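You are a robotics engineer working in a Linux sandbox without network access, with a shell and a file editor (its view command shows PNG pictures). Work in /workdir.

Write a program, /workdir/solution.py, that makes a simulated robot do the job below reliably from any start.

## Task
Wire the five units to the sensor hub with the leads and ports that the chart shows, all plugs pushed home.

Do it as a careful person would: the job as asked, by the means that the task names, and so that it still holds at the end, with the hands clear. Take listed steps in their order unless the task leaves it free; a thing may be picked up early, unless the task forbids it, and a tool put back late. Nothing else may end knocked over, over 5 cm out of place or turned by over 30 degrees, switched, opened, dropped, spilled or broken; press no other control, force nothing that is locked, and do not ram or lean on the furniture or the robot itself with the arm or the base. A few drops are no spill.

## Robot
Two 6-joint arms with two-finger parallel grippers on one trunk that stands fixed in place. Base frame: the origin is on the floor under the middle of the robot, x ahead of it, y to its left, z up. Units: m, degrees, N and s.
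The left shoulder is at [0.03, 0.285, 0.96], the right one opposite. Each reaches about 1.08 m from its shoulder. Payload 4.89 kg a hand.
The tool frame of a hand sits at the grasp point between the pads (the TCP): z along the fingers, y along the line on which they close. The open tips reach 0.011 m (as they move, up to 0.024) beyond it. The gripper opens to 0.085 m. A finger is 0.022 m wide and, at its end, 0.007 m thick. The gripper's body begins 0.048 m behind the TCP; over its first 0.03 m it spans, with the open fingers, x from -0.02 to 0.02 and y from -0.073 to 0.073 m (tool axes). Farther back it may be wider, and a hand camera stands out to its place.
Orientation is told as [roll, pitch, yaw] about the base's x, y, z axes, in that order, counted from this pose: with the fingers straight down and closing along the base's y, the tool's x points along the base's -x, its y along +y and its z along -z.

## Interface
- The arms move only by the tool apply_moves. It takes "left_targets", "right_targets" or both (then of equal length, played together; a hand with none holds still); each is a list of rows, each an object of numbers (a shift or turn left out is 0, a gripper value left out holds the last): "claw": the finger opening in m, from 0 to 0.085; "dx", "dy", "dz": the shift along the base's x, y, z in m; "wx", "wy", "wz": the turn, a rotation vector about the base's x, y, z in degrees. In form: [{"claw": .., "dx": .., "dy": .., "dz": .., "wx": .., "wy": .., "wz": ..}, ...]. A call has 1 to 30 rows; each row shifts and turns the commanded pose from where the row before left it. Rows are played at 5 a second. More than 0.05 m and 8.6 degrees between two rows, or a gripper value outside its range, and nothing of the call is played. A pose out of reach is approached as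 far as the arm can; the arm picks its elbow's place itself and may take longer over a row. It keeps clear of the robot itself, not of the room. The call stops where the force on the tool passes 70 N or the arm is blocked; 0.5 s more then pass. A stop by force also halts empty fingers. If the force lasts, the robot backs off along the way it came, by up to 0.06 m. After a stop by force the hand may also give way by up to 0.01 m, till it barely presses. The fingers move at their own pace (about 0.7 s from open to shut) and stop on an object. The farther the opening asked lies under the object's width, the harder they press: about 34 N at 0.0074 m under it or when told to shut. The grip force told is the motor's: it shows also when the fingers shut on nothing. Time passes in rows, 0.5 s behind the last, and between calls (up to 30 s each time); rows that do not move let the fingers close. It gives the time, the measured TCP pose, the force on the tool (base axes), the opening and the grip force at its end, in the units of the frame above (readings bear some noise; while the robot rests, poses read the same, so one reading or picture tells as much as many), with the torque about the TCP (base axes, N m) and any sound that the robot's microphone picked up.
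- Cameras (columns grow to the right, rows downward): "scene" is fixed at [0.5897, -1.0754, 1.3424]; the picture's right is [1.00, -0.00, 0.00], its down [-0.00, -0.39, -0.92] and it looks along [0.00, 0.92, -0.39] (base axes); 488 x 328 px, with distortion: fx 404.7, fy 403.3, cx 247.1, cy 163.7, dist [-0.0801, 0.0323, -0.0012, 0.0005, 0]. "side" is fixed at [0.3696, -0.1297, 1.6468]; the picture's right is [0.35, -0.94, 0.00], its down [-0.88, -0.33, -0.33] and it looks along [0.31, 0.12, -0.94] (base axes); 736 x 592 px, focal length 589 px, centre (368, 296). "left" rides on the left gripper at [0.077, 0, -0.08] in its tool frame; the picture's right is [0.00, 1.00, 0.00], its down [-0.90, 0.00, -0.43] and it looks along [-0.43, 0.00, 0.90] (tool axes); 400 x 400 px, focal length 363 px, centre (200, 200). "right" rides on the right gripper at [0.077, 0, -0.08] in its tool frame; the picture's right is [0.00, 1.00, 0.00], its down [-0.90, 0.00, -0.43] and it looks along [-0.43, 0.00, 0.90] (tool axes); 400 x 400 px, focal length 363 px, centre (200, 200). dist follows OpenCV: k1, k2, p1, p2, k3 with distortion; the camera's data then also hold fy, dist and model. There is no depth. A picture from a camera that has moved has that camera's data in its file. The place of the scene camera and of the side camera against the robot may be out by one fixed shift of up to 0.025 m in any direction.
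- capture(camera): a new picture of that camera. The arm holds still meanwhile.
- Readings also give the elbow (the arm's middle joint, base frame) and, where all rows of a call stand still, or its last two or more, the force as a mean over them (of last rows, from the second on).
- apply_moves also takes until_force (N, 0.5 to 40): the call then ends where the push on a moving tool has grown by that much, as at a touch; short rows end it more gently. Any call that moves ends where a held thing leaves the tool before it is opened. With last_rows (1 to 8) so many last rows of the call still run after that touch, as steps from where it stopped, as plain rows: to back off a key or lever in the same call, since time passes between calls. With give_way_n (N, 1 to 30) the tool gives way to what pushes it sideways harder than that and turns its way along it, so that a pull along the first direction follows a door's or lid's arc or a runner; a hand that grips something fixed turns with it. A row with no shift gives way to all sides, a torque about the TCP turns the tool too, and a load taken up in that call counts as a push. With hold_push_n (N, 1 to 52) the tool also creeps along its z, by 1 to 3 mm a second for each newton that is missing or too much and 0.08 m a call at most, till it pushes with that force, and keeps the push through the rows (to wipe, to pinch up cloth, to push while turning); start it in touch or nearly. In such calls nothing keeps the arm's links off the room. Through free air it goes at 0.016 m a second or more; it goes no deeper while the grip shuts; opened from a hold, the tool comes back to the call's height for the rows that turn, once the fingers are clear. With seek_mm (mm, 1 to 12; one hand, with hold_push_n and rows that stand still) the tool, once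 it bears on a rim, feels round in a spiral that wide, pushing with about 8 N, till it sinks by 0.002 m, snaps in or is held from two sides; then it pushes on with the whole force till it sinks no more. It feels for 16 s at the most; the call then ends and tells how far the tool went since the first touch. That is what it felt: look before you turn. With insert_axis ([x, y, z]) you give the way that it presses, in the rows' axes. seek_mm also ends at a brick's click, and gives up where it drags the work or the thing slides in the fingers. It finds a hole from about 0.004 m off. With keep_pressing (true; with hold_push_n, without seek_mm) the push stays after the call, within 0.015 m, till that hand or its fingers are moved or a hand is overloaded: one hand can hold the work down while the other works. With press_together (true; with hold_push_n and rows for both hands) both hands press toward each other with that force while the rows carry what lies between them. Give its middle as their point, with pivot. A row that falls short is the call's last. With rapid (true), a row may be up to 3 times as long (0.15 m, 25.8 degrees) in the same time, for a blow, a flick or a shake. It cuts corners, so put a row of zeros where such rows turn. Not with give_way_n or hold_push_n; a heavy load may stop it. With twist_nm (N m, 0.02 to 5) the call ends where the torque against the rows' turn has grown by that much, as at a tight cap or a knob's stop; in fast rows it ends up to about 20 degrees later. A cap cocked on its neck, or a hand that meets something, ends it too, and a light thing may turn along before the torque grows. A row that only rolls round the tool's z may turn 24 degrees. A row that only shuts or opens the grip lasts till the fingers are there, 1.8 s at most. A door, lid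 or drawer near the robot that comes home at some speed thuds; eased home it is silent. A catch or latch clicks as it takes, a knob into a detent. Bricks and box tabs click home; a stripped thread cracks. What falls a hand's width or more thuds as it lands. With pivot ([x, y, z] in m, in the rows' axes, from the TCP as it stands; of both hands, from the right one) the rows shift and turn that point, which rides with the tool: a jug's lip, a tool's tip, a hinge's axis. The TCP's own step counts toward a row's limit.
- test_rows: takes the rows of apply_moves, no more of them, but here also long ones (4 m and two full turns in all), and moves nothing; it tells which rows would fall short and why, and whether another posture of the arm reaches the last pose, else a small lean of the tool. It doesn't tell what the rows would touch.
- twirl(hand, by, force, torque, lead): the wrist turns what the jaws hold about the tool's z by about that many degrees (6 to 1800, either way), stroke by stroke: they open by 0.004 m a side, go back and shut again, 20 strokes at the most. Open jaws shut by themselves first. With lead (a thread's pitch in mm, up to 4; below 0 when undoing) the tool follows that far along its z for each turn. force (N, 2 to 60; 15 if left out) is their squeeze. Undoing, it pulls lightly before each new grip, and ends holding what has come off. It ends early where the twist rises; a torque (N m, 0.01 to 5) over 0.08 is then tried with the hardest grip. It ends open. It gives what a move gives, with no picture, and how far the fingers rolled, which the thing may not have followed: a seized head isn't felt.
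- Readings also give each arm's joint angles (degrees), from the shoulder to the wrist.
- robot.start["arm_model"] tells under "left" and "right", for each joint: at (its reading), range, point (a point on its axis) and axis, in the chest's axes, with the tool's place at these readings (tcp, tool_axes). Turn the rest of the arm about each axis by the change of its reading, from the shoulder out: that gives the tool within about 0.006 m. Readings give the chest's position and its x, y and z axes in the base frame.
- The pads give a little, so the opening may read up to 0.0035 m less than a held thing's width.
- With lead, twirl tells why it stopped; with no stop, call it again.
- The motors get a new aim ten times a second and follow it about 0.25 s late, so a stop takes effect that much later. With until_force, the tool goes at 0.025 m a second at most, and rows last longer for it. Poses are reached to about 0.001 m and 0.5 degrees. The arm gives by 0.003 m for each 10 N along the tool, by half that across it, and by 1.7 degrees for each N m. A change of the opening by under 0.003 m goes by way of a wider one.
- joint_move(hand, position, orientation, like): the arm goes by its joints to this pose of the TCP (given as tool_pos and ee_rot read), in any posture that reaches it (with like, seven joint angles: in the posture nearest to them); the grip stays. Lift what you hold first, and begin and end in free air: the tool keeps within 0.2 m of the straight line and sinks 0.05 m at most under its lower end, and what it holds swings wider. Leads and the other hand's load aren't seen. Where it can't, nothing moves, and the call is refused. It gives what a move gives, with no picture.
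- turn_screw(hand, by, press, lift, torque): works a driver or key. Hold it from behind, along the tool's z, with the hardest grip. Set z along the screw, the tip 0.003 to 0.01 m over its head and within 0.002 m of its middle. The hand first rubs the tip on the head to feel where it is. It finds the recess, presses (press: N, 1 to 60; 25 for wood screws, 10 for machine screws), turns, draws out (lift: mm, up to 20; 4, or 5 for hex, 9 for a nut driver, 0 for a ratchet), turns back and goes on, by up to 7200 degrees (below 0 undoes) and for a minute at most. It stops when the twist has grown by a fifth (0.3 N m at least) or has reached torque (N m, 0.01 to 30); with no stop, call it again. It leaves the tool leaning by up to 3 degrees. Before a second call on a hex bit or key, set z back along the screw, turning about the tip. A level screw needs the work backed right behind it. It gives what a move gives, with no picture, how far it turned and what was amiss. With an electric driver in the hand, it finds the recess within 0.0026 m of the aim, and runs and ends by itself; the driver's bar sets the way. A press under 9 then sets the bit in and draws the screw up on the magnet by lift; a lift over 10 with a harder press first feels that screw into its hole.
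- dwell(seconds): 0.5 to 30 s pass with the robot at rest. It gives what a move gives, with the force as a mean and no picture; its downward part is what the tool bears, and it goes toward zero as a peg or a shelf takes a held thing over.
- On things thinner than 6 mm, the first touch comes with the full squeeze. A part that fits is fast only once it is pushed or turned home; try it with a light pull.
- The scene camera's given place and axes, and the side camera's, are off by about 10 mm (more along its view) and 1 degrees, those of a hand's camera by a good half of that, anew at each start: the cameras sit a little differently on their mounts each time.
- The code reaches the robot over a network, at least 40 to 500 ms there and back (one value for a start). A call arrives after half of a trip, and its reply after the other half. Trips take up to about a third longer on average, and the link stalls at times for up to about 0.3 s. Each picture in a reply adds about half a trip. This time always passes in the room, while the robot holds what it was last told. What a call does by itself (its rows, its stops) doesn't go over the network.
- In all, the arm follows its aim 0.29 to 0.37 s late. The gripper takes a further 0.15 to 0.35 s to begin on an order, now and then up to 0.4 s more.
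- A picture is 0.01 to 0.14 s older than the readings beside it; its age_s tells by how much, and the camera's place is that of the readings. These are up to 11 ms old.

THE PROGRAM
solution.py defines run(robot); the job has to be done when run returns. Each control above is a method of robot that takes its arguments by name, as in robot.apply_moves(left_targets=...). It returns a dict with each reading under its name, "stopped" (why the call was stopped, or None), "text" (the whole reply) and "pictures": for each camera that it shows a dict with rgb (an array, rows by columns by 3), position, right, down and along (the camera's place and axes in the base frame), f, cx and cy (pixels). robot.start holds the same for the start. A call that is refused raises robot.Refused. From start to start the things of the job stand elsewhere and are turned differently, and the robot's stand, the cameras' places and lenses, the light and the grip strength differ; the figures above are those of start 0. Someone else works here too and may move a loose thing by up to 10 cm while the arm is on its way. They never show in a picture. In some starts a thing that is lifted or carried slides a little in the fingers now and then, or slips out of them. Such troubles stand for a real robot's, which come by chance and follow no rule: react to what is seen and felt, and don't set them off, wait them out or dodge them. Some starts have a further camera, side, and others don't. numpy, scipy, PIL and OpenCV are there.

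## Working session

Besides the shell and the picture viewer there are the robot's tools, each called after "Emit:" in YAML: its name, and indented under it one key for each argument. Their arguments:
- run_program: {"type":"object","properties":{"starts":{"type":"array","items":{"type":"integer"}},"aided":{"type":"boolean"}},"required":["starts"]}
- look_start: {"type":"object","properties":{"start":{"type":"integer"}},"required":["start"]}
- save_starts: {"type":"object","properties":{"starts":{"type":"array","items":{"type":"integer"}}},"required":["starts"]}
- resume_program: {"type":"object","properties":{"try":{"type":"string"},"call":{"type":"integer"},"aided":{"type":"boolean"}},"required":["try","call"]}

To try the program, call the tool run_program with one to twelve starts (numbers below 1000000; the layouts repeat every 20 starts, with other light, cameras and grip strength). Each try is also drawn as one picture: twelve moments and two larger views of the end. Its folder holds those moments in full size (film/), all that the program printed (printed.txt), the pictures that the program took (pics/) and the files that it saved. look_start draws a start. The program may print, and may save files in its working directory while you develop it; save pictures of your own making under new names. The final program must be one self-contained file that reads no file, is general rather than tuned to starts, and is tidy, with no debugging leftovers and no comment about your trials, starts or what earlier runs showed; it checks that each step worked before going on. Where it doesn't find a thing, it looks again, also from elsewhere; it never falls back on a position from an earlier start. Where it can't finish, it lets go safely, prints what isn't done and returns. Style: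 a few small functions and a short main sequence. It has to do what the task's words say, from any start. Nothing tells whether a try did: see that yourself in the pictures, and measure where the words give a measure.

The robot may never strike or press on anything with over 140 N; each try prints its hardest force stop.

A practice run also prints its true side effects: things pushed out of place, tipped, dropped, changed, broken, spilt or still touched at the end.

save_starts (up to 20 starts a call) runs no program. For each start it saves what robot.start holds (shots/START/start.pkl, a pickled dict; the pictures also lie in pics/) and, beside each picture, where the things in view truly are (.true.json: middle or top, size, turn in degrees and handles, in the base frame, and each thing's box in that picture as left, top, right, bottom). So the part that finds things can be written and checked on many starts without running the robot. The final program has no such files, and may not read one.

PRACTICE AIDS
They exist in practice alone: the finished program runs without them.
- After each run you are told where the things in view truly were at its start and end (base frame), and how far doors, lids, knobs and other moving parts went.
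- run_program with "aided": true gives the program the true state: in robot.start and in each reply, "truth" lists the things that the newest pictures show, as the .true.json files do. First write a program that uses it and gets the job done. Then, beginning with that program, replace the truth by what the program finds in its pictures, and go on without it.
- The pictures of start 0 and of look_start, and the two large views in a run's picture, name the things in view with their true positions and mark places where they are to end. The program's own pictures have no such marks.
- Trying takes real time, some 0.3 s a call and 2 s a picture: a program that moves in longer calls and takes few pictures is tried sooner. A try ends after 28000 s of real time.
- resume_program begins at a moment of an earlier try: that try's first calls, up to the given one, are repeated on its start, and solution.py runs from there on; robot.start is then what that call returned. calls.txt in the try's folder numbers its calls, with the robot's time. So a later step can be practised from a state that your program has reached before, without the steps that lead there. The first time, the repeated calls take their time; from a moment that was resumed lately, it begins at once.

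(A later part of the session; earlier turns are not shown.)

```bash
cd /workdir && cat src/a_core.py src/b_hand.py
```

```text
"""Wires five units to a sensor hub as the chart behind them shows, with the right arm and its camera.

Once the ports are measured, all places are in the bench frame: the origin lies on the mat under the
hub, x points into the ports, y to the left and z up. A tool attitude is (yaw, tilt, roll) and a plug
pose is (x, y, z, yaw, pitch), with the pin pointing along the yaw. Units are m, degrees and N.
"""
import copy
import itertools

import cv2
import numpy as np
from scipy import ndimage
from scipy.optimize import least_squares, linear_sum_assignment
from scipy.sparse.csgraph import dijkstra
from scipy.spatial import cKDTree
from scipy.spatial.transform import Rotation

AHEAD, LEFT, UP = np.eye(3)
FINGERS_DOWN = np.diag([-1.0, 1.0, -1.0])
SHOULDER = np.array([0.03, -0.285, 0.96])
CAMERA = np.array([0.077, 0.0, -0.08])          # in the tool frame
CAMERA_AXIS = np.array([-0.4306, 0.0, 0.9025])
FINGERTIP = 0.0235                              # beyond the TCP, with the fingers nearly shut
WIDE, NARROW, SLIT = 0.085, 0.023, 0.02         # finger openings for looking, for a plug and for a cable
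TILT = 15.0                                     # keeps the gripper's body off the units at a port

COLOURS = ("red", "yellow", "green", "blue", "white")
PLUG_WIDTH, PLUG_HALF_LENGTH, PIN_LENGTH = 0.014, 0.013, 0.011
PLUG_REACH = 0.035                              # from a port to where the cable leaves its plug
PORT_HEIGHT, CARRY_HEIGHT = 0.04, 0.08
MAT_HALVES = (0.13, -0.2)                       # two looks from these places along the row cover the mat
LOOPS_X, OPEN_X = -0.155, -0.2                  # plugged leads hang out to the first, and leave the second free


class Failed(Exception):
    """The job cannot go on."""


# ---------------------------------------------------------------- geometry

def spin(yaw):
    return Rotation.from_euler("z", yaw, degrees=True).as_matrix()


def rotation(yaw, tilt=0.0, roll=0.0):
    """The axes of something that heads along yaw, with its nose raised by tilt."""
    return Rotation.from_euler("yxz", np.stack(np.broadcast_arrays(-tilt, roll, yaw), -1), degrees=True).as_matrix()


def tool_axes(attitude):
    return rotation(*attitude) @ FINGERS_DOWN


def heading(vector):
    return np.degrees(np.arctan2(vector[..., 1], vector[..., 0]))


def wrap(angle, about=0.0):
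    return (angle - about + 180) % 360 - 180 + about


def length(vector):
    return np.linalg.norm(vector, axis=-1)


def grid(*ranges):
    return np.stack(np.meshgrid(*ranges, indexing="ij"), -1)


class View:
    """A picture, with the camera's position and axes (right, down, along)."""

    def __init__(self, picture):
        self.rgb = picture["rgb"]
        self.position = np.array(picture["position"], float)
        self.axes = np.array([picture["right"], picture["down"], picture["along"]], float).T
        self.focal = np.array([picture["f"], picture.get("fy", picture["f"])])
        self.centre = np.array([picture["cx"], picture["cy"]])
        self.distortion = picture.get("dist")
        red, green, blue = cv2.split(np.log(cv2.GaussianBlur(self.rgb.astype(np.float32), (0, 0), 0.6) + 8))
        self.tint = cv2.merge([red - green, blue - green, green])
        self.labels = None

    def remounted(self, error):
        """This view with the camera shifted and turned, in its own axes, by its mounting error."""
        view = copy.copy(self)
        view.position = self.position + self.axes @ error[:3]
        view.axes = self.axes @ Rotation.from_rotvec(error[3:]).as_matrix()
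        return view

    def project(self, points):
        local = (points - self.position) @ self.axes
        flat = local[..., :2] / np.maximum(local[..., 2:], 1e-3)
        if self.distortion is not None:
            square = np.minimum((flat ** 2).sum(-1, keepdims=True), 2.0)
            flat = flat * (1 + square * (self.distortion[0] + square * self.distortion[1]))
        return flat * self.focal + self.centre

    def rays(self, pixels):
        rays = np.c_[(np.reshape(pixels, (-1, 2)) - self.centre) / self.focal, np.ones(np.size(pixels) // 2)]
        return rays @ self.axes.T / length(rays)[:, None]

    def sample(self, image, points, mode=cv2.INTER_LINEAR, outside=0.0):
        """The image's values where a two-dimensional array of points is seen."""
        return cv2.remap(image, self.project(points).astype(np.float32), None, mode, borderValue=(outside,) * 3)

    def mask(self, colour):
        return (self.labels == COLOURS.index(colour) + 1).astype(np.float32)


# ---------------------------------------------------------------- the arm

class Hand:
    """The right arm and its camera, in a frame that can be moved onto the bench."""

    def __init__(self, robot):
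        self.robot, self.reply = robot, robot.start
        self.origin, self.yaw = np.zeros(3), 0.0
        self.mount_error = np.zeros(6)
        self.sounds = ""

    def shift_frame(self, origin, yaw):
        self.origin, self.yaw = self.origin + spin(self.yaw) @ origin, self.yaw + yaw

    @property
    def position(self):
        return (self.reply["right_tool_pos"] - self.origin) @ spin(self.yaw)

    @property
    def attitude(self):
        """The measured attitude, with the yaw counted through whole turns as the wrist does."""
        tilt, roll, yaw = Rotation.from_euler("xyz", self.reply["right_ee_rot"], degrees=True).as_euler("yxz", degrees=True)
        joints = self.reply["right_joint angles"]
        return np.array([wrap(yaw, joints[0] - joints[6]) - self.yaw, -tilt, roll])

    @property
    def opening(self):
        return self.reply["right_opening"]

    @property
    def force(self):
        return self.reply["right_contact_force"] @ spin(self.yaw)

    def middle_yaw(self, place):
        """The tool's yaw at the middle of the wrist's range, when the hand is at this place."""
        return heading(self.origin + spin(self.yaw) @ place[:3] - SHOULDER) - self.yaw

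    def can_turn_to(self, place, yaw):
        return abs(yaw - self.middle_yaw(place)) < 158

    def play(self, rows, **options):
        self.reply = self.robot.apply_moves(right_targets=rows, **options)
        self.sounds += str(self.reply.get("heard", ""))

    def move(self, *places, attitude=None, claw=None, step=0.04, **options):
        """Moves through the places while turning to the attitude. Tells whether the hand got there unstopped."""
        corners = np.array([self.position, *places])
        start = self.attitude
        turn = np.zeros(3) if attitude is None else attitude - start
        run = np.r_[0, np.cumsum(length(np.diff(corners, axis=0)) + 1e-9)]
        count = int(np.ceil(max(run[-1] / step, np.abs(turn).sum() / 7)))
        shares = np.r_[np.arange(count), count - 0.4, count - 0.1, count, count] / count
        points = np.stack([np.interp(shares * run[-1], run, c) for c in corners.T], -1) @ spin(self.yaw).T
        turns = Rotation.from_matrix(spin(self.yaw) @ rotation(*(start + shares[:, None] * turn).T))
        steps = np.c_[np.diff(points, axis=0), (turns[1:] * turns[:-1].inv()).as_rotvec(degrees=True)]
        rows = [dict(zip(("dx", "dy", "dz", "wx", "wy", "wz"), row)) for row in steps.tolist()]
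        if claw is not None:
            rows[0]["claw"] = claw
        for first in range(0, len(rows), 30):
            self.play(rows[first:first + 30], **options)
            if self.reply["stopped"]:
                return False
        return length(self.position - corners[-1]) < 0.005

    def grip(self, opening):
        self.play([{"claw": opening}, {}])

    def picture(self):
        view = View(self.robot.capture(camera="right")["pictures"]["right"]).remounted(self.mount_error)
        view.position, view.axes = (view.position - self.origin) @ spin(self.yaw), spin(self.yaw).T @ view.axes
        return view

    def look_from(self, eye, attitude, claw=WIDE):
        self.move(eye - tool_axes(attitude) @ CAMERA, attitude=attitude, claw=claw)
        return self.picture()

    def look_at(self, target, distance, attitude):
        return self.look_from(target - distance * tool_axes(attitude) @ CAMERA_AXIS, attitude)


def park_left_arm(robot):
    """Takes the left hand out to its own side, where it is not in the right arm's way."""
    shift = np.array([0.3, 0.62, 1.15]) - robot.start["left_tool_pos"]
    count = int(length(shift) / 0.04) + 1
    robot.apply_moves(left_targets=[dict(zip(("dx", "dy", "dz"), (shift / count).tolist()))] * count)


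# ---------------------------------------------------------------- finding the row and measuring its ports

UNIT_PATCH = np.array([0.038, 0, 0.025])        # the middle of what is seen of a unit, from the foot of its front


def unit_masks(view):
    """The yellow, red and blue pixels, each under the place of the unit of that colour along the row."""
    hue, saturation, value = cv2.split(cv2.cvtColor(view.rgb.astype(np.float32) / 255, cv2.COLOR_RGB2HSV))
    saturation = saturation * (value > 0.1)
    return {0.147: (hue > 34) & (hue < 60) & (saturation > 0.62),
            -0.147: ((hue < 16) | (hue > 340)) & (saturation > 0.5),
            -0.222: (hue > 204) & (hue < 240) & (saturation > 0.42)}


def match_row(views, heights):
    """Where the three coloured units line up best in these views: (score, middle of the hub, facing yaw)."""
    cell, best = 0.01, (-1.0, None, None)
    masks = [unit_masks(view) for view in views]
    for height in heights:
        plane = grid(np.arange(0, 1.4, cell), np.arange(-0.9, 0.9, cell), [height])[:, :, 0]
        maps = {place: cv2.blur(sum(v.sample(m[place].astype(np.float32), plane) for v, m in zip(views, masks)) ** 2, (5, 5))
                for place in masks[0]}
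        for yaw in range(-88, 89, 2):
            x, y, _ = spin(yaw) @ LEFT / cell
            score = np.prod([cv2.warpAffine(seen, np.array([[1, 0, -place * y], [0, 1, -place * x]]), seen.shape[::-1])
                             for place, seen in maps.items()], axis=0) ** (1 / 3) / len(views) ** 2
            if score.max() > best[0]:
                best = (score.max(), plane.reshape(-1, 3)[score.argmax()], yaw)
    return best


def adjust_row(views, hub, yaw):
    """The middle of the hub and the facing yaw, adjusted so that the coloured units fall on their patches."""
    patches = []
    for view in views:
        for place, mask in unit_masks(view).items():
            pixels, centre = np.argwhere(mask)[:, ::-1], view.project(hub + place * spin(yaw) @ LEFT)
            for _ in range(5):
                near = length(pixels - centre) < 0.055 * view.focal[0] / length(hub - view.position)
                centre = np.average(pixels, 0, near + 1e-9)
            patches.append((view, place, centre))
    row = least_squares(lambda row: np.concatenate([view.project(row[:3] + place * spin(row[3]) @ LEFT) - centre
                                                    for view, place, centre in patches]), np.r_[hub, yaw], loss="soft_l1").x
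    return row[:3], row[3]


def find_row(hand):
    """Puts the hand's frame roughly onto the bench."""
    heights = np.arange(0.66, 0.93, 0.02)
    views = [View(picture) for picture in hand.robot.start["pictures"].values()]
    for sweep in (0, 35, -35, 70, None):
        _, hub, yaw = match_row(views, heights)
        middle = np.array([*(hub - 0.035 * spin(yaw) @ LEFT)[:2], max(hub[2], 0.76)])
        close = [hand.look_at(middle, 0.62, (yaw + turn, tilt, 0)) for turn, tilt in ((10, 0), (-10, 25))]
        score, hub, yaw = match_row(close, heights)
        if score > 0.2:
            hub, yaw = adjust_row(close, hub, yaw)
            hand.shift_frame(hub - spin(yaw) @ UNIT_PATCH, yaw)
            return
        if sweep is not None:
            views += close + [hand.look_from(np.array([0.35, -0.1, 1.35]), (sweep, 10, 0))]
    raise Failed("the hub and its units were not found")


def find_holes(view):
    """The pixels of the dark round holes that lie about in the plane of the units' fronts."""
    cell = 0.0004
    front = grid([0], np.arange(-0.42, 0.36, cell), np.arange(-0.02, 0.1, cell))[0]
    light = view.sample(view.rgb.astype(np.float32).sum(-1), front, cv2.INTER_CUBIC, np.nan)
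    seen = ndimage.binary_erosion(np.isfinite(light), iterations=15)
    light = np.log(np.nan_to_num(light).clip(0) + 15)
    smooth = ndimage.gaussian_filter(light, 2)
    rim, core = ([np.roll(smooth, offset, (0, 1)) for offset in np.rint(ring(0, radius / cell)[:, 1:]).astype(int)]
                 for radius in (0.0046, 0.0012))
    darkness = (np.min(rim, 0) - np.max(core, 0)) * seen
    offsets = grid(np.arange(-12, 13), np.arange(-12, 13))
    radius, holes = length(offsets), []
    for spot in np.argwhere((darkness > 0.08) & (darkness == ndimage.maximum_filter(darkness, 15))).astype(float):
        for _ in range(3):
            patch = cv2.getRectSubPix(light, (25, 25), (spot[1], spot[0]))
            dark, bright = np.median(patch[radius < 4]), np.median(patch[(radius > 9.5) & (radius < 12)])
            weight = np.clip(((bright - patch) / max(bright - dark, 0.01) - 0.3) / 0.4, 0, 1) * (radius < 9.5) + 1e-9
            spot += np.average(offsets.reshape(-1, 2), 0, weight.ravel())
        holes.append(view.project(front[0, 0] + np.r_[0, spot * cell]))
    return np.reshape(holes, (-1, 2))


def link_holes(views):
    """Holes seen in three views or more: their rough places, and their sightings as (hole, view, pixel)."""
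    holes = [find_holes(view) for view in views]
    owner = np.concatenate([np.full(len(h), k) for k, h in enumerate(holes)])
    pixels, eyes = np.concatenate(holes), np.array([view.position for view in views])[owner]
    rays = np.concatenate([view.rays(h) for view, h in zip(views, holes)])
    i, j = np.nonzero((owner[:, None] < owner) & (rays @ rays.T < 0.97))
    square = np.cross(rays[j], np.cross(rays[i], rays[j]))
    places = eyes[i] + rays[i] * (((eyes[j] - eyes[i]) * square).sum(1) / (rays[i] * square).sum(1))[:, None]
    places = places[length(places[:, ::2] - [0, PORT_HEIGHT]) < 0.07]
    votes = np.clip(1 - (length(np.cross(places[:, None] - eyes, rays)) / 0.008) ** 2, 0, 1)
    found, sightings = [], []
    while len(places):
        best = np.argmax(sum(votes[:, owner == k].max(1) for k in set(owner)))
        members = [np.argmax(votes[best] * (owner == k)) for k in set(owner[votes[best] > 0])]
        if len(members) < 3:
            break
        sightings += [(len(found), owner[m], pixels[m]) for m in members]
        found.append(places[best])
        votes[:, members] = 0
    return np.array(found), sightings


def measure_ports(views):
    """The ports from left to right and the camera's mounting error, adjusted together; None unless ten line up."""
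    places, sightings = link_holes(views)
    if len(places) < 10:
        return None

    def misfit(unknowns):
        mounted, holes = [view.remounted(unknowns[:6]) for view in views], unknowns[6:].reshape(-1, 3)
        return np.concatenate([mounted[k].project(holes[i]) - pixel for i, k, pixel in sightings] + [unknowns[:6] / 0.03])

    best = least_squares(misfit, np.r_[np.zeros(6), places.ravel()], loss="soft_l1", f_scale=0.4, x_scale=0.001).x
    holes = best[6:].reshape(-1, 3)
    lines = [length(np.cross(holes - a, (b - a) / length(b - a))) < 0.0015
             for a, b in itertools.combinations(holes, 2) if abs(b - a)[2] < 0.002]
    ports = holes[max(lines, key=np.sum, default=[])]
    return (ports[np.argsort(-ports[:, 1])], best[:6]) if len(ports) == 10 else None


SURVEY = [(0.18, -25, 35, 0), (0.18, 0, 20, 0), (0.16, 25, 35, 0), (0.04, 25, 25, -25), (0.03, 0, 42, 0),
          (0.02, -28, 25, 25), (-0.1, -25, 35, 0), (-0.11, 0, 12, 0), (-0.13, 28, 32, 0), (-0.24, 25, 30, 0),
          (-0.25, 0, 38, 0), (-0.24, -25, 28, 0)]     # place along the row, then the tool's attitude


def survey_row(hand):
    """Measures the ports and sets the hand's frame and camera right. Gives the ports and the tint around each."""
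    for offset in (0, 0.025, -0.025):
        views = [hand.look_at(np.array([0, y + offset, PORT_HEIGHT]), 0.25 + abs(offset), attitude)
                 for y, *attitude in SURVEY]
        measured = measure_ports(views)
        if measured:
            break
    else:
        raise Failed("the ten ports were not found")
    ports, hand.mount_error = measured
    beside = ports[:, None] + grid([0], [-0.014, -0.011, 0.011, 0.014], [-0.008, -0.004, 0]).reshape(-1, 3)
    tints = [view.remounted(hand.mount_error).sample(view.tint, beside, outside=np.nan) for view in views]
    hub = np.argmin(ports[:-4, 1] - ports[4:, 1])
    origin, yaw = ports[hub:hub + 5].mean(0) - PORT_HEIGHT * UP, heading(ports[0] - ports[-1]) - 90
    hand.shift_frame(origin, yaw)
    return (ports - origin) @ spin(yaw), np.nanmedian(np.concatenate(tints, 1), 1), hub


# ---------------------------------------------------------------- reading the chart

LINE_TINTS = np.array([[1.0, 0.0], [0.15, -1.0], [-0.85, -0.5], [-0.65, 0.75]])    # of the first four COLOURS


def chart_rows(view):
    """For hub ports 1 to 5, the colour of the line and the tint of the unit's swatch; None if it can't be made out."""
    slope, across = np.meshgrid(np.arange(0.32, 0.01, -0.001), np.arange(0.25, -0.25, -0.001), indexing="ij")
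    tint = view.sample(view.tint, np.stack([0.085 + 0.45 * slope, across, 0.89 * slope], -1))
    tint -= np.median(tint[60:240, 120:380], (0, 1))
    number_box = np.ones((38, 58), np.float32)
    number_box[3:35, 8:50], number_box[7:31, 22:36] = 0, 0.6
    _, likeness, _, (left, top) = cv2.minMaxLoc(
        cv2.matchTemplate(tint[:, :220, 2], np.tile(number_box, (5, 1)), cv2.TM_CCOEFF_NORMED))
    if likeness < 0.5:
        return None
    rows = np.split(tint[top:top + 5 * 38, left + 58:], 5)
    strength = np.array([(np.median(row[:, :100, :2], 1) @ LINE_TINTS.T).max(0) for row in rows])
    leads = linear_sum_assignment(np.c_[strength, np.full(5, 0.3)], maximize=True)[1]
    if any((lead < 4) != (max(s) > 0.3) for lead, s in zip(leads, strength)):
        return None
    swatch = np.argmax(ndimage.uniform_filter1d(sum(np.median(length(row[:, :260, :2]), 0) for row in rows), 15))
    return [COLOURS[k] for k in leads], np.array([np.median(row[12:-12, swatch - 5:swatch + 6], (0, 1)) for row in rows])


def read_chart(hand, tints, hub):
    """For each lead's colour, the numbers of its two ports in the row, the left one first."""
    for distance, yaw, tilt in ((0.55, 0, 22), (0.6, 10, 12), (0.5, -10, 30), (0.62, -5, 20)):
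        rows = chart_rows(hand.look_at(np.array([0.1, 0, 0.1]), distance, (yaw, tilt, 0)))
        if rows:
            leads, swatches = rows
            units = np.r_[:hub, hub + 5:len(tints)]
            unlike = length((swatches - swatches.mean(0))[:, None] - (tints[units] - tints[units].mean(0)))
            return {lead: sorted((hub + k, units[unit])) for lead, k, unit in zip(leads, *linear_sum_assignment(unlike ** 2))}
    raise Failed("the chart could not be read")
```

```bash
cd /workdir && cat src/c_see.py
```

```text
# ---------------------------------------------------------------- seeing leads and plugs

def label_leads(view, mat_tint):
    """For each pixel: 0 for the background, else the place of its colour in COLOURS, counted from 1."""
    tint = view.tint - np.float32(mat_tint)
    on_mat = (length(tint[..., :2]) < 0.05) & (tint[..., 2] > -0.7)
    if on_mat.mean() > 0.15:
        tint = tint - np.median(tint[on_mat], axis=0)
    red, blue, light = cv2.split(tint)
    labels = np.select([light < -2.0, (red > 0.42) & (blue > -0.45), (red > 0) & (blue < -0.4),
                        (red < -0.27) & (blue < -0.1), (red < 0.08) & (blue > 0.27)], [0, 1, 2, 3, 4], 0)
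    white = (red > 0.05) & (red < 0.2) & (blue > -0.03) & (blue < 0.13) & (light > -0.7)
    labels[pieces(white & ~ndimage.binary_dilation(labels > 0, iterations=2)) > 0] = 5
    return labels.astype(np.uint8)


def pieces(mask):
    """Numbers the connected pieces of a mask, leaving specks out."""
    numbers, _ = ndimage.label(mask, np.ones((3, 3)))
    return numbers * (np.bincount(numbers.ravel())[numbers] >= 12)


def ring(x, radius):
    angles = np.arange(12) * np.pi / 6
    return np.c_[np.full(12, x), radius * np.cos(angles), radius * np.sin(angles)]


def plug_parts():
    """The corner points of a plug's convex parts: its rounded body, its boot and a stub of cable."""
    bevel = np.array([d for d in itertools.product((0, 1), repeat=3) if any(d)])
    corner = np.array([0.011, 0.005, 0.005]) + 0.002 * bevel / length(bevel)[:, None]
    body = np.concatenate([corner * signs for signs in itertools.product((-1, 1), repeat=3)])
    return body, np.r_[ring(-0.013, 0.0045), ring(-0.0235, 0.003)], np.r_[ring(-0.02, 0.002), ring(-0.032, 0.002)]


PLUG_PARTS = plug_parts()


def outline(view, pose):
    """Points of a plug (in its own frame) that lie on its outline in this view, with the outline's normals."""
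    axes = rotation(*pose[3:])
    pixels = [view.project(pose[:3] + part @ axes.T).astype(np.float32) for part in PLUG_PARTS]
    hulls = [cv2.convexHull(p, returnPoints=False)[:, 0] for p in pixels]
    points, normals = [], []
    for k, (part, pixel, hull) in enumerate(zip(PLUG_PARTS, pixels, hulls)):
        ends = np.r_[hull, hull[0]]
        edges = np.diff(pixel[ends], axis=0)
        run = np.r_[0, np.cumsum(length(edges))]
        for at in np.arange(0, run[-1], 0.0012 * view.focal[0] / length(pose[:3] - view.position)):
            i = np.searchsorted(run, at, "right") - 1
            share = (at - run[i]) / (run[i + 1] - run[i])
            point = part[ends[i]] + share * (part[ends[i + 1]] - part[ends[i]])
            spot = tuple(map(float, pixel[ends[i]] + share * edges[i]))
            hidden = any(cv2.pointPolygonTest(pixels[j][hulls[j]], spot, False) > 0 for j in range(3) if j != k)
            if not hidden and point[0] > -0.031:
                points.append(point)
                normals.append(edges[i, ::-1] * [1, -1] / length(edges[i]))
    return np.array(points), np.array(normals)


def fit_plug(view, image, pose, spans, steps, trust=0.0, gripped=False):
    """The pose near the given one whose outline has the most contrast in the image, and that contrast (0 to 1).

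    The search spans and steps are along the plug's own x, y and z, and in yaw and pitch. Trust favours small
    changes. The flanks of a gripped plug are left out, since the fingers have edges of their own there.
    """
    points, normals = outline(view, pose)
    used = ~(gripped & (np.abs(points[:, 1]) > 0.0066))
    points, normals, change = points[used], normals[used], np.zeros(5)
    for spans, steps in ((spans, steps), (np.sign(spans) * steps, np.divide(steps, 3))):
        changes = change + grid(*[np.linspace(-s, s, 2 * round(s / d) + 1) for s, d in zip(spans, steps)]).reshape(-1, 5)
        poses = pose + np.c_[changes[:, :3] @ rotation(*pose[3:]).T, changes[:, 3:]]
        pixels = view.project(poses[:, None, :3] + points @ rotation(poses[:, 3], poses[:, 4]).transpose(0, 2, 1))
        inner, outer = (cv2.remap(image, (pixels + side * normals).astype(np.float32), None, cv2.INTER_LINEAR,
                                  borderMode=cv2.BORDER_REPLICATE) for side in (-1.3, 1.3))
        step = length(np.atleast_3d(inner - outer))
        contrast = (step / (step + 0.25)).mean(1)
        best = np.argmax(contrast - trust * np.log1p(((changes / [0.003, 0.0015, 0.003, 7, 7]) ** 2).sum(1)))
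        change = changes[best]
    return poses[best], contrast[best]


def lying_plug(view, colour, place, yaws):
    """The best fit of a plug that lies on the mat near a place with about one of these yaws, and its quality."""
    image = 0.25 * cv2.GaussianBlur(view.mask(colour), (0, 0), 0.7)
    fits = [fit_plug(view, image, np.array([*place[:2], PLUG_WIDTH / 2, yaw, 0]),
                     (0.006, 0.003, 0, 14, 0), (0.0015, 0.0015, 1, 7, 1)) for yaw in yaws]
    pose, contrast = max(fits, key=lambda fit: fit[1])
    return pose, contrast / 0.5


def gripped_plug(view, pose):
    """The true pose of a plug between the fingers that is thought to have this pose, and the fit's contrast."""
    return fit_plug(view, view.tint * np.float32([3, 3, 1]), pose, (0.008, 0.0009, 0.01, 0, 27),
                    (0.0016, 0.0009, 0.0008, 1, 3), trust=0.025, gripped=True)


def labels_around(view, place, yaw, along, across):
    """The labels on a patch of level ground that is laid out along yaw about a place."""
    patch = grid(np.arange(*along, 0.001), np.arange(-across, across + 1e-6, 0.001), [0])[:, :, 0]
    return view.sample(view.labels, place[:3] + patch @ spin(yaw).T, cv2.INTER_NEAREST), np.abs(patch[..., 1])


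def clutter(view, colour, place, yaw, along, width, opening):
    """The area (mm2) of leads that lie where the fingers come down beside a thing of this width, or across it."""
    labels, aside = labels_around(view, place, yaw, along, opening / 2 + 0.009)
    foreign = (labels != COLOURS.index(colour) + 1) & (labels != 5)     # highlights on the thing itself look white
    return ((labels > 0) & (foreign | (aside > width / 2 + 0.003))).sum()


def still_there(view, colour, place, yaw):
    labels, _ = labels_around(view, place, yaw, (-0.008, 0.008), 0.003)
    return (labels == COLOURS.index(colour) + 1).any(1).mean() > 0.5


class Bench:
    """What is known of the workplace: the ports, the chart's wiring, the mat, and which ports are filled."""

    def __init__(self, hand):
        self.hand, self.filled, self.last_seen = hand, set(), dict.fromkeys(COLOURS, np.zeros(3))
        find_row(hand)
        self.ports, tints, hub = survey_row(hand)
        self.wiring = read_chart(hand, tints, hub)
        self.measure_mat([hand.look_from(*self.vantage(y)) for y in MAT_HALVES])

    def measure_mat(self, views):
        """Finds the mat's tint and its corners."""
        xs, ys = np.arange(-0.4, 0, 0.004), np.arange(-0.5, 0.45, 0.004)
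        ground = grid(xs, ys, [0])[:, :, 0]
        tints = np.array([view.sample(view.tint, ground, outside=np.nan) for view in views])
        middle = (xs[:, None] > -0.25) & (np.abs(ys) < 0.2)
        self.mat_tint = np.nanmedian(tints[:, middle], (0, 1))
        mat = (length((tints - self.mat_tint)[..., :2]) < 0.055).any(0)
        xs, ys = xs[mat[:, np.abs(ys) < 0.2].mean(1) > 0.5], ys[mat[xs > -0.25].mean(0) > 0.5]
        self.corners = np.array([[xs.min(), ys.min()], [0, ys.max()]])

    def margin(self, places):
        """How far places lie inside the mat's edges and the row."""
        return np.minimum(places[..., :2] - self.corners[0], self.corners[1] - places[..., :2]).min(-1)

    def home(self, port):
        """The pose of a plug that is pushed home in a port."""
        return np.r_[self.ports[port] - PLUG_HALF_LENGTH * AHEAD, 0, 0]

    def missing(self, colour):
        return [port for port in self.wiring[colour] if port not in self.filled]

    def anchors(self, colour):
        return [self.ports[port] for port in self.wiring[colour] if port in self.filled]

    def unfinished(self):
        return [colour for colour in self.wiring if self.missing(colour)]

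    def vantage(self, y):
        return np.array([-0.23, y, 0.45]), (0, -10, 0)

    def picture(self, *pose):
        """A labelled picture, from the given camera place, attitude and finger opening, or from where the hand is."""
        view = self.hand.look_from(*pose) if pose else self.hand.picture()
        view.labels = label_leads(view, self.mat_tint)
        return view

    def look_down(self, place, yaw):
        """A picture from straight above, in which what is over a place hides it, however high it hangs."""
        return self.picture(np.array([*place[:2], 0.34]), (yaw, -6, 0), NARROW)

    def spots(self, view, mask):
        """The places just above the mat that these pixels show."""
        rays = view.rays(np.argwhere(mask)[:, ::-1])
        places = view.position + rays * (0.003 - view.position[2]) / rays[:, 2:]
        return places[self.margin(places) > 0.006]

    def locate(self, views, colour):
        spots = np.concatenate([self.spots(view, view.mask(colour)) for view in views])
        if len(spots) > 100:
            self.last_seen[colour] = spots.mean(0)

    def others(self, view, colour):
        """A search tree of the places where the other leads lie."""
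        return cKDTree(np.r_[self.spots(view, (view.labels > 0) & (view.mask(colour) == 0)), [[1, 0, 0]]])

    def follow(self, view, colour, start):
        """The places where a lead is seen, and how far along it each lies from the start, at the least."""
        spots = self.spots(view, view.mask(colour))
        tree = cKDTree(spots if len(spots) else [start])
        along = dijkstra(tree.sparse_distance_matrix(tree, 0.015), indices=tree.query(start)[1])
        return tree.data, np.where(np.isfinite(along), along, length(tree.data - start))

    def within_tether(self, view, colour, grip, goal):
        """The place nearest to a goal where a spot of cable can be taken without pulling at its plugged end."""
        for anchor in self.anchors(colour):
            spots, along = self.follow(view, colour, anchor)
            boot = np.array([anchor[0] - PLUG_REACH, anchor[1], goal[2]])
            slack = along[np.argmin(length(spots - grip))] - PLUG_REACH
            goal = boot + (goal - boot) * np.clip(slack / length(goal - boot), 0.3, 1)
        return goal

    def lies_under(self, view, colour):
        """Whether another loose lead lies across this one, and so cuts it in the picture."""
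        mat = np.zeros(view.labels.shape, np.uint8)
        corners = grid(*self.corners.T, [0]).reshape(-1, 3)
        cv2.fillConvexPoly(mat, cv2.convexHull(view.project(corners).astype(np.int32)), 1)
        own = pieces(view.mask(colour) * mat)
        others = sum((pieces(view.mask(c) * mat) for c in self.unfinished() if c != colour), 0 * own)
        return len(set(own[ndimage.binary_dilation(others, iterations=4)]) - {0}) > 1

    def loose_plugs(self, view, colour):
        """The poses of this colour's plugs that lie on the mat, the best fit first."""
        ground = grid(*[np.arange(low, high, 0.002) for low, high in self.corners.T], [0.008])[:, :, 0]
        bulk = ndimage.gaussian_filter(view.sample(view.mask(colour), ground), 2.5)
        places = ground[(bulk > 0.55) & (bulk == ndimage.maximum_filter(bulk, 9)) & (self.margin(ground) > 0.004)]
        fits = [lying_plug(view, colour, place, range(0, 360, 30)) for place in places[:12]]
        taken = [anchor - PLUG_HALF_LENGTH * AHEAD for anchor in self.anchors(colour)]
        plugs = []
        for pose, quality in sorted(fits, key=lambda fit: -fit[1]):
            if quality > 0.55 and all(length(view.project(pose[:3]) - view.project(p[:3])) > 10 for p in taken + plugs):
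                plugs.append(pose)
        return np.reshape(plugs, (-1, 5))[:len(self.missing(colour))]

    def search(self, colour):
        """Looks over the mat till this lead's loose plugs are in view. Gives the best view and those plugs."""
        found = []
        for y in (None, *MAT_HALVES, None):
            view = self.picture(*self.vantage(self.last_seen[colour][1] if y is None else y))
            found.append((view, self.loose_plugs(view, colour)))
            self.locate([view], colour)
            if len(found[-1][1]) >= len(self.missing(colour)):
                break
        return max(found, key=lambda pair: (len(pair[1]), len(self.spots(pair[0], pair[0].mask(colour)))))

    def cable_grips(self, view, colour):
        """Where the fingers can take this lead's cable alone, as rows of (x, y, z, yaw)."""
        spots, grips = self.spots(view, view.mask(colour)), []
        for near in cKDTree(spots).query_ball_point(spots[::4], 0.011):
            middle = spots[near].mean(0)
            spread, axes = np.linalg.eigh((spots[near] - middle).T @ (spots[near] - middle) / len(near))
            yaw = heading(axes[:, 2])
            if (spread[2] > 0.005 ** 2 and self.margin(middle) > 0.016 and clears_row(middle, (wrap(2 * yaw) / 2, 0, 0))
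                    and clutter(view, colour, middle, yaw, (-0.013, 0.014), 0.008, SLIT) < 3):
                grips.append([*middle, yaw])
        return np.reshape(grips, (-1, 4))
```

```bash
cd /workdir && cat src/d_act.py src/z_dev.py; cat show.py summ.py resume.py
```

```text
# ---------------------------------------------------------------- handling leads and plugs

GRIPPER = np.array([(x, side * y, z) for side in (-1, 1) for x, y, z in [
    (-0.011, 0.02, 0), (0.011, 0.02, 0), (-0.022, 0.073, -0.07), (0.022, 0.073, -0.07),
    (-0.04, 0.06, -0.12), (0.11, 0.045, -0.1)]])        # outer corners, from between the fingertips


def clears_row(tips, attitude):
    return (tips + GRIPPER @ tool_axes(attitude).T)[:, 0].max() < -0.003


def tool_place(tips, attitude):
    """Where the TCP is when the point between the fingertips is at this place."""
    return tips - FINGERTIP * tool_axes(attitude)[:, 2]


def hover(bench, colour, place, tool, attitude, opening):
    """Brings the hand over the tool place, and tells whether the thing to be gripped is still at its place."""
    hand = bench.hand
    above = np.array([*tool[:2], max(hand.position[2], tool[2] + 0.05)])
    arrived = hand.move(above, tool + 0.05 * UP, attitude=attitude, claw=opening)
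    return arrived and still_there(bench.picture(), colour, place, attitude[0])


def let_go(hand):
    """Opens the fingers just enough, and takes them straight up."""
    hand.grip(NARROW)
    hand.move(hand.position + 0.07 * UP, step=0.02)


def facing(plugs):
    return heading((rotation(plugs[:, 3]) @ AHEAD).sum(0))


def open_place(bench, view, colour, plugs):
    """Where else loose plugs had best lie, moved as one: the place of their middle and the turn about it."""
    middle = plugs[:, :3].mean(0)
    goals = grid(OPEN_X + np.arange(-0.03, 0.05, 0.01), middle[1] + np.arange(-0.2, 0.2, 0.01), [middle[2]],
                 np.arange(-120, 121, 10)).reshape(-1, 4)
    missing = bench.missing(colour)
    turns = goals[:, 3] - wrap(facing(plugs), untwisted_yaw(bench, colour))
    places = goals[:, None, :3] + (plugs[:, :3] - middle) @ rotation(turns).transpose(0, 2, 1)
    travel, nose = middle - goals[:, :3], rotation(goals[:, 3]) @ AHEAD
    costs = [np.maximum(0.06 - bench.others(view, colour).query(places)[0], 0).max(1) / 0.012,
             np.maximum(0.05 - bench.margin(np.hstack([places, places - 0.05 * nose[:, None]])), 0).max(1) / 0.003,
             np.abs(places[..., 0] - OPEN_X).max(1) / 0.025, length(travel) / 0.08,
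             np.maximum(0.04 - length(travel), 0) / 0.008]
    if len(missing) == 2:       # the plugs trail behind the hand, and one of them should end before its port
        costs += [length(travel - length(travel)[:, None] * nose) / 0.02, goals[:, 3] / 50,
                  np.minimum(np.abs(places[..., 1].max(1) - bench.ports[missing[0], 1]),
                             np.abs(places[..., 1].min(1) - bench.ports[missing[1], 1]) + 0.03) / 0.06]
    else:                       # the cable has to reach, curling toward the empty port
        span = goals[:, :3] - bench.anchors(colour)[0]
        costs += [np.maximum(length(span) - 0.225, 0) / 0.005,
                  (goals[:, 3] - wrap(heading(span), 1.5 * untwisted_yaw(bench, colour)) / 2) / 25]
    best = np.argmin(np.square(costs).sum(0))
    return goals[best, :3], np.clip(turns[best], -120, 120)


def untwisted_yaw(bench, colour):
    """The middle of the yaws from which a loose plug is turned to the row without looping its cable."""
    left, right = bench.wiring[colour]
    return 120 * ((right in bench.filled) - (left in bench.filled))


def take_cable(bench, colour, grip, yaw):
    """Pinches the cable where it lies, and tells whether it is between the fingers."""
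    hand, attitude = bench.hand, (yaw, 0, 0)
    down = tool_place(grip[:3] * [1, 1, 0], attitude)
    if not hover(bench, colour, grip, down, attitude, SLIT):
        return False
    hand.move(down + 0.006 * UP, step=0.005, until_force=4)
    if not hand.reply["stopped"]:
        hand.move(down - 0.002 * UP, step=0.0015, until_force=3)
    if hand.position[2] - down[2] > 0.002:
        return False
    hand.move(hand.position + 0.0005 * UP)
    hand.grip(0.0)
    return 0.001 < hand.opening < 0.007


def drag(bench, view, colour, plugs, goal, turn):
    """Drags a lead by its cable, so that these plugs of it are turned and their middle comes to the goal."""
    hand, middle = bench.hand, plugs[:, :3].mean(0)

    def best_grip(view, near=None):
        grips = bench.cable_grips(view, colour)
        reach = length(grips[:, None, :3] - plugs[:, :3]).min(1)
        costs = np.where(reach < 0.04, np.inf, reach if len(plugs) == 1 else -reach)
        if near is not None:
            costs[length(grips[:, :3] - near[:3]) > 0.04] = np.inf
        return grips[np.argmin(costs)] if np.isfinite(costs).any() else None

    def tool_yaw(grip, about):
        return wrap(2 * grip[3], 2 * about) / 2

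    rough = best_grip(view)
    if rough is None:
        return
    yaw = tool_yaw(rough, hand.middle_yaw(rough) - turn / 2)
    grip = best_grip(bench.look_down(rough, yaw), rough)
    if grip is None:
        return
    yaw = tool_yaw(grip, yaw)
    end = bench.within_tether(view, colour, grip[:3], goal + spin(turn) @ (grip[:3] - middle))
    if take_cable(bench, colour, grip, yaw):
        hand.move(hand.position + 0.012 * UP, step=0.006)
        hand.move(np.array([*end[:2], hand.position[2]]), attitude=(yaw + turn, 0, 0), step=0.01, until_force=3.5)
        bench.last_seen[colour] = goal
    let_go(hand)


def haul_in(bench, view, colour, plugs):
    """For a plug that is not seen lying on the mat: drags the last of its cable that is seen toward the middle."""
    starts = bench.anchors(colour) + [plug[:3] for plug in plugs] + [bench.last_seen[colour]]
    spots, along = bench.follow(view, colour, starts[0])
    end = spots[np.argmax(along)]
    goal = end + 0.11 * spin(heading(OPEN_X * AHEAD - end)) @ AHEAD
    drag(bench, view, colour, end[None], np.maximum(goal, [OPEN_X, -1, 0]), 0)


class Hold:
    """How a plug sits between the fingers: its middle in the tool frame, and the tool's tilt at which it is level."""

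    def __init__(self, hand, pose):
        self.hand = hand
        self.update(pose)

    def update(self, pose):
        self.offset = (pose[:3] - self.hand.position) @ tool_axes(self.hand.attitude)
        self.level_tilt = self.hand.attitude[1] - pose[4]

    def pose(self):
        yaw, tilt, _ = attitude = self.hand.attitude
        return np.r_[self.hand.position + tool_axes(attitude) @ self.offset, yaw, tilt - self.level_tilt]

    def carry(self, *places, yaw=0.0, **options):
        """Takes the plug's middle through these places. Tells whether it got there and is still held."""
        attitude = (yaw, np.clip(self.level_tilt, TILT - 6, TILT + 15), 0)
        self.hand.move(*(np.array(places) - tool_axes(attitude) @ self.offset), attitude=attitude, **options)
        return not self.hand.reply["stopped"] and holds_plug(self.hand)

    def recheck(self):
        """Looks how the plug sits by now. Tells whether it can be pushed home like that."""
        expected = self.pose()
        seen, contrast = gripped_plug(self.hand.picture(), expected)
        if abs(seen[4] - expected[4]) < 6:
            seen[4] = expected[4]
        self.update(seen)
        ahead, _, above = (seen[:3] - self.hand.position - FINGERTIP * tool_axes(self.hand.attitude)[:, 2]) @ rotation(*seen[3:])
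        return contrast > 0.45 and abs(self.level_tilt - TILT - 4) < 15 and -0.001 < ahead < 0.012 and -0.003 < above < 0.014


def holds_plug(hand):
    return abs(hand.opening - PLUG_WIDTH) < 0.002


def take_plug(bench, colour, pose):
    """Grips a plug from above. Gives the hold, or None if the plug was not there or the way down was blocked."""
    hand, attitude = bench.hand, (pose[3], TILT, 0)
    down = tool_place(pose[:3] + spin(pose[3]) @ [-0.004, 0, -0.0027], attitude)
    if hover(bench, colour, pose, down, attitude, NARROW):
        if hand.move(down, attitude=attitude, step=0.005, until_force=5):
            hand.grip(PLUG_WIDTH - 0.0075)
            if holds_plug(hand):
                hold = Hold(hand, pose)
                hold.offset[1] = 0
                return hold
    let_go(hand)
    return None


def push_home(hold, home):
    """Pushes the held plug into its port, feeling for the hole if need be. Tells whether it went all the way."""
    hand = hold.hand
    hand.sounds = hand.sounds.replace("snap", "")
    hand.move(hand.position + (home[0] + 0.008 - hold.pose()[0]) * AHEAD, step=0.004, until_force=17)
    if "snap" not in hand.sounds and holds_plug(hand):
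        hand.play([{}] * 5, hold_push_n=17, seek_mm=4, insert_axis=(spin(hand.yaw) @ AHEAD).tolist())
        hand.move(hand.position - 0.0001 * length(hand.force) * AHEAD)
    return "snap" in hand.sounds and home[0] - hold.pose()[0] < 0.004


def insert(bench, hold, port):
    """Takes the held plug to a port and pushes it home. Tells whether that worked."""
    home = bench.home(port)
    before = home[:3] - (PIN_LENGTH + 0.005) * AHEAD
    if not hold.carry(np.array([-0.055, home[1], CARRY_HEIGHT]), step=0.02):
        return False
    for _ in range(3):
        if not (hold.carry(before - 0.008 * AHEAD, step=0.01) and hold.recheck() and hold.carry(before, step=0.004)):
            return False
        if push_home(hold, home):
            return True
    return False


def within_grasp(bench, colour, rough):
    """The exact pose of a loose plug, from a close look; None unless the fingers can take it alone."""
    yaw = wrap(rough[3], untwisted_yaw(bench, colour))
    if not bench.hand.can_turn_to(rough, yaw):
        yaw = wrap(yaw, bench.hand.middle_yaw(rough))
    if bench.hand.can_turn_to(rough, yaw) and clears_row(rough[:3], (yaw, TILT, 0)):
        view = bench.look_down(rough, yaw)
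        pose, quality = lying_plug(view, colour, rough, [yaw])
        if quality > 0.5 and clutter(view, colour, pose, pose[3], (-0.024, 0.013), PLUG_WIDTH, NARROW) <= 8:
            return pose
    return None


def connect(bench, colour, rough, port):
    """Picks a loose plug up and plugs it into a port, or else lays it back. Tells whether it was picked up."""
    pose = within_grasp(bench, colour, rough)
    hold = pose is not None and take_plug(bench, colour, pose)
    if hold:
        above = np.array([*pose[:2], CARRY_HEIGHT])
        if hold.carry(above, yaw=pose[3], step=0.02) and insert(bench, hold, port):
            bench.filled.add(port)
        elif holds_plug(bench.hand):
            hold.carry(hold.pose()[:3] - 0.02 * AHEAD, yaw=hold.pose()[3], step=0.01)
            hold.carry(above, yaw=pose[3], step=0.02)
            hold.carry(pose[:3] + 0.002 * UP, yaw=pose[3], step=0.005, until_force=4)
        let_go(bench.hand)
    return bool(hold)


def pairings(bench, colour, plugs):
    """Which loose plug may go to which empty port next, the choice that least disturbs the other plug first."""
    ports = bench.missing(colour)
    if len(plugs) == 1:
        return [(plugs[0], min(ports, key=lambda port: abs(bench.ports[port, 1])))]
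    plugs = plugs[np.argsort(-plugs[:, :3] @ spin(facing(plugs)) @ LEFT)]
    spans = [length(bench.ports[ports[k]] - plugs[1 - k, :3]) for k in (0, 1)]
    return list(zip(plugs, ports))[::1 if spans[0] < spans[1] + 0.04 else -1]


def wire_lead(bench, colour, may_wait):
    """Plugs both ends of a lead in, dragging it into the open as needed. It may wait while another lies on it."""
    drags, stuck = 0, False
    for _ in range(8):
        missing = bench.missing(colour)
        if not missing or "pop" in bench.hand.sounds:
            return
        view, plugs = bench.search(colour)
        stuck = stuck or len(plugs) == 0
        if stuck and (drags >= 3 or may_wait and len(missing) == 1 and bench.lies_under(view, colour)):
            return
        if stuck or len(plugs) == 2 and drags < 2 and plugs[:, 0].max() > LOOPS_X:
            if len(plugs) < len(missing):
                haul_in(bench, view, colour, plugs)
            else:
                drag(bench, view, colour, plugs, *open_place(bench, view, colour, plugs))
            drags, stuck = drags + 1, False
        else:
            stuck = not any(connect(bench, colour, plug, port) for plug, port in pairings(bench, colour, plugs))


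def seating(view, home):
    """How far a plug stands out from its home in a port, and the contrast of that fit."""
    pose, contrast = fit_plug(view, view.tint * np.float32([3, 3, 1]), home - [0.004, 0, 0, 0, 0],
                              (0.006, 0.0009, 0, 0, 0), (0.0006, 0.0009, 1, 1, 1))
    return home[0] - pose[0], contrast


def inspect_ports(bench):
    """Looks at every port that should be filled, and notes which of them are."""
    bench.hand.sounds, views = "", {}
    for colour, ports in bench.wiring.items():
        for port in ports:
            station = round(bench.ports[port, 1] / 0.12)
            if station not in views:
                views[station] = bench.picture(np.array([-0.14, 0.12 * station, 0.27]), (0, 5, 0))
    for colour, ports in bench.wiring.items():
        for port in set(ports) & bench.filled:
            view, home = views[round(bench.ports[port, 1] / 0.12)], bench.home(port)
            gap, contrast = seating(view, home)
            if gap > 0.003 or contrast < 0.4:
                bench.filled.discard(port)


def next_lead(bench, colours):
    """Goes from left to right, but takes leads near the front edge early and leads under others late."""
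    views = [bench.picture(*bench.vantage(y)) for y in MAT_HALVES]
    for colour in colours:
        bench.locate(views, colour)
    return min(colours, key=lambda colour: (
        bench.last_seen[colour][0] > OPEN_X - 0.005, any(bench.lies_under(view, colour) for view in views),
        bench.wiring[colour]))


def wire_round(bench, may_wait):
    """Gives each unfinished lead one turn, and then checks all ports."""
    waiting = bench.unfinished()
    while waiting and "pop" not in bench.hand.sounds:
        colour = next_lead(bench, waiting) if len(waiting) > 1 else waiting[0]
        waiting.remove(colour)
        wire_lead(bench, colour, may_wait)
    inspect_ports(bench)


def run(robot):
    hand = Hand(robot)
    try:
        park_left_arm(robot)
        bench = Bench(hand)
        for number in range(8):
            if bench.unfinished():
                wire_round(bench, may_wait=number == 0)
        hand.move(np.array([OPEN_X, 0, 0.35]))
        if bench.unfinished():
            print("Not done: these leads are not plugged in at both ends:", ", ".join(bench.unfinished()))
    except (Failed, robot.Refused) as reason:
        let_go(hand)
        print("Not done: the wiring is unfinished, since", reason)


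# ==== development logging only
import pickle as _pk, traceback as _tb, time as _time
np.set_printoptions(precision=4, suppress=True, linewidth=200, floatmode='maxprec')
_f = open('log.txt', 'w'); _S = dict(n=0, depth=0, hand=None, views=[], bench=None)
def _log(*a): print('  ' * _S['depth'] + ' '.join(str(x) for x in a), file=_f, flush=True)
def _fmt(x):
    if isinstance(x, View): return f"V{getattr(x, 'n', '')}"
    if isinstance(x, (Bench, Hand, Hold)) or callable(x): return type(x).__name__[0]
    if isinstance(x, np.ndarray): return str(np.round(x.astype(float), 4).tolist()) if x.size < 16 else f'arr{x.shape}'
    if isinstance(x, (float, np.floating)): return f'{x:.4g}'
    if isinstance(x, (list, tuple)): return '(' + ' '.join(_fmt(y) for y in x) + ')'
    return str(x)
def _wrap(owner, name, enter=True, args=True):
    f = owner[name] if isinstance(owner, dict) else getattr(owner, name)
    def g(*a, **k):
        A = ' '.join(_fmt(x) for x in a) if args else ''
        if enter: _log(f"[{_S['hand'].reply['t']:.0f}s c{_S['n']}] {name}", A); _S['depth'] += 1
        try: r = f(*a, **k)
        finally: _S['depth'] -= enter
        _log('=' if enter else f'{name} {A} =', _fmt(r)); return r
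    if isinstance(owner, dict): owner[name] = g
    else: setattr(owner, name, g)
_G = globals()
for _n in 'wire_lead connect drag haul_in take_cable take_plug insert push_home inspect_ports'.split(): _wrap(_G, _n)
for _n in 'open_place still_there seating gripped_plug next_lead'.split(): _wrap(_G, _n, False)
for _n in 'read_chart match_row'.split(): _wrap(_G, _n, False, False)
_wrap(Bench, 'search', False); _wrap(Bench, 'lies_under', False); _wrap(Bench, 'within_tether', False); _wrap(Hold, 'recheck', False)
_cl = clutter
def clutter(*a):
    r = _cl(*a)
    if a[5] == PLUG_WIDTH: _log('clutter', _fmt(a[:4]), r)
    return r
_lp = lying_plug
def lying_plug(*a):
    r = _lp(*a); _log('lying', _fmt(a[0]), _fmt(r)); return r
_pic = Hand.picture
def _picture(self):
    v = _pic(self); v.n = _S['n']
    _S['views'].append(dict(n=v.n, position=v.position, axes=v.axes, focal=v.focal, centre=v.centre, tool=self.position, att=self.attitude, frame=(self.origin, self.yaw), t=self.reply['t']))
    return v
Hand.picture = _picture
_mv = Hand.move
def _move(self, *p, **k):
    ok = _mv(self, *p, **k); r = self.reply
    if self.position[2] < 0.13 and self.yaw or not ok:
        _log(f"mv c{_S['n']} to", _fmt(p[-1]), 'err', np.round((self.position - p[-1]) * 1000, 1), 'att', np.round(self.attitude, 1), 'F', np.round(self.force, 1), 'op', self.opening, r.get('heard', ''), (r['stopped'] or '')[:90])
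    return ok
Hand.move = _move
_gr = Hand.grip
def _grip(self, o):
    _gr(self, o); r = self.reply; _log(f"grip c{_S['n']}", round(o, 4), '->', self.opening, r['right_gripper_force'], 'F', np.round(self.force, 1), r.get('heard', ''), (r['stopped'] or '')[:90])
Hand.grip = _grip
_hi = Hand.__init__
def _hinit(self, robot): _hi(self, robot); _S['hand'] = self
Hand.__init__ = _hinit
_bi = Bench.__init__
def _binit(self, hand):
    _S['bench'] = self; _bi(self, hand)
    _log('frame', hand.origin, hand.yaw, 'mount', hand.mount_error, 'ports', self.ports.T * 1000, 'mat', self.mat_tint, self.corners.ravel(), self.last_seen)
Bench.__init__ = _binit
class _Robot:
    def __init__(s, r): s.r = r; s.start = r.start; s.Refused = r.Refused
    def __getattr__(s, name):
        def g(**k):
            _S['n'] += 1; r = getattr(s.r, name)(**k)
            if 'seek_mm' in k: _log('seek', r.get('heard', ''), r['stopped'], r['text'][-200:].replace('\n', ' '))
            elif r.get('heard') and name != 'capture' and r['heard'] != 'snap': _log('HEARD', r['heard'], f"c{_S['n']}")
            return r
        return g
_run = run
def run(robot):
    try: _run(_Robot(robot))
    except Exception: _log(_tb.format_exc()); print('CRASH', _tb.format_exc()[-300:])
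    b = _S['bench']; _log('END', _S['hand'].reply['t'], _S['n'], b and b.filled)
    _pk.dump(dict(views=_S['views'], bench=b and {k: v for k, v in vars(b).items() if k != 'hand'}, mount=_S['hand'].mount_error, origin=_S['hand'].origin, yaw=_S['hand'].yaw), open('log.pkl', 'wb'))
import sys,glob,numpy as np,cv2,pickle,functools
from PIL import Image, ImageDraw
@functools.lru_cache(None)
def index(d):
    P=pickle.load(open(f'runs/{d}/log.pkl','rb')); F=sorted(glob.glob(f'runs/{d}/pics/*_right.png'),key=lambda f:int(f.split('/')[-1].split('_')[0]))[1:]
    assert len(F)==len(P['views']),(len(F),len(P['views']))
    return {v['n']:(v,f) for v,f in zip(P['views'],F)},P
def view(d,n):
    import lib
    v,f=index(d)[0][n]
    V=lib.View(dict(rgb=np.array(Image.open(f).convert('RGB')),position=v['position'],right=v['axes'][:,0],down=v['axes'][:,1],along=v['axes'][:,2],f=v['focal'][0],fy=v['focal'][1],cx=v['centre'][0],cy=v['centre'][1]))
    b=index(d)[1]['bench']
    if b and 'mat_tint' in b: V.labels=lib.label_leads(V,b['mat_tint'])
    V.info=v; return V
def bench(d):
    import lib
    b=lib.Bench.__new__(lib.Bench); b.__dict__.update(pickle.loads(pickle.dumps(index(d)[1]['bench']))); return b
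def sheet(ims,labels,cols=4,path='v/a.png',size=400):
    rows=(len(ims)+cols-1)//cols
    M=Image.new('RGB',(size*cols,size*rows))
    for i,(im,l) in enumerate(zip(ims,labels)):
        im=Image.fromarray(np.ascontiguousarray(im)).rotate(180).resize((size,size)); ImageDraw.Draw(im).text((3,3),l,fill=(255,0,255))
        M.paste(im,(size*(i%cols),size*(i//cols)))
    M.save(path)
def parse(args):
    items=[]
    for a in args:
        d,ns=a.split(':'); r,s=d.split('_'); d=f'{r}_start{s}'
        for n in ns.split(','):
            if '-' in n: lo,hi=map(int,n.split('-')); items+=[(d,k) for k in index(d)[0] if lo<=k<=hi]
            else: items.append((d,int(n)))
    return items
if __name__=='__main__':
    items=parse(sys.argv[1:])
    sheet([np.array(Image.open(index(d)[0][n][1]).convert('RGB')) for d,n in items],[f'{d} {n}' for d,n in items],cols=4 if len(items)<=12 else 5,size=360 if len(items)<=12 else 300)
import sys,re,glob
def summ(d):
    L=open(d+'/log.txt').read().split('\n'); out=[]; 
    for i,l in enumerate(L):
        s=l.strip()
        m=re.match(r'\[(\d+)s c(\d+)\] (\w+) (.*)',s)
        if m:
            t,c,n,a=m.groups()
            if n=='wire_lead': out.append(f'| {a.split()[1].upper()}:')
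            elif n=='connect': out.append(f'C{a.split()[-1]}@{c}')
            elif n in('pull_out','drag'): out.append(f'P@{c}')
            elif n=='inspect_ports': out.append(f'| INSPECT@{c}')
            elif n=='push_home': out.append('h')
            elif n=='take_cable': out.append('t')
            elif n not in('insert','take_plug'): out.append(n+'@'+c)
        elif s.startswith('clutter'):
            v=int(s.split()[-1]); 
            if v>8: out.append(f'clut{v}')
        elif s.startswith('= False') : out.append('F'+str((len(l)-len(s))//2))
        elif s.startswith('still_there') and s.endswith('False'): out.append('GONE')
        elif s.startswith('recheck') and s.endswith('False'): out.append('BADHOLD')
        elif s.startswith('seek'): out.append('SEEK')
        elif s.startswith('far_end'): out.append('FAREND')
        elif s.startswith('HEARD'): out.append(s)
        elif s.startswith('seating'):
            g,c=map(float,s.split('= (')[1].strip(')').split()); out.append(f'{g*1000:.1f}/{c:.2f}')
        elif s.startswith('search'):
            out.append('s%d'%s.split('=')[1].count('0.007,'))
        elif s.startswith('mv') and 'stopped' in s and 'changed by as much' not in s: out.append('STOP:'+s[s.index('stopped'):][:80])
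        elif s.startswith('mv') and 'stopped' not in s:
            e=[float(x) for x in s.split('err [')[1].split(']')[0].split()]
            if max(map(abs,e))>5: out.append(f'SHORT{s.split()[1]}{e}')
        elif s.startswith('END'): out.append('END %s n=%d'%(s.split()[1],s.count('int64')))
        elif s.startswith(('Traceback','NOTE')): out.append(s)
    print(d[5:],re.sub(r'( -?[01]\.[0-9]/0\.[6-9][0-9]){3,}',' ok',' '.join(out)).replace(' s2',' ').replace('  ',' ')[:1500])
for a in sys.argv[1:]:
    for d in sorted(glob.glob(f'runs/{a}*')): summ(d)
"""python3 resume.py 007_start38 '{1,2}' [extra.py] -> solution.py that skips the survey, with that run's bench state"""
import sys,pickle,subprocess,re,numpy as np
d,filled=sys.argv[1:3]; P=pickle.load(open(f'runs/{d}/log.pkl','rb'))
if 'mount' not in P: P['mount']=np.array([float(x) for x in re.search(r'mount \[(.*?)\]',open(f'runs/{d}/log.txt').read()).group(1).split()])
P['bench']['filled']=eval(filled); P.pop('views')
subprocess.run(['./build.sh','dev'])
open('solution.py','a').write(f'''
_P = _pk.loads({pickle.dumps(P)!r})
def _resumed(self, hand):
    _S['bench'] = self; self.__dict__.update(_P['bench']); self.hand = hand
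    hand.origin, hand.yaw, hand.mount_error = _P['origin'], _P['yaw'], _P['mount']
Bench.__init__ = _resumed
park_left_arm = lambda robot: None
'''+(open(sys.argv[3]).read() if len(sys.argv)>3 else ''))
```

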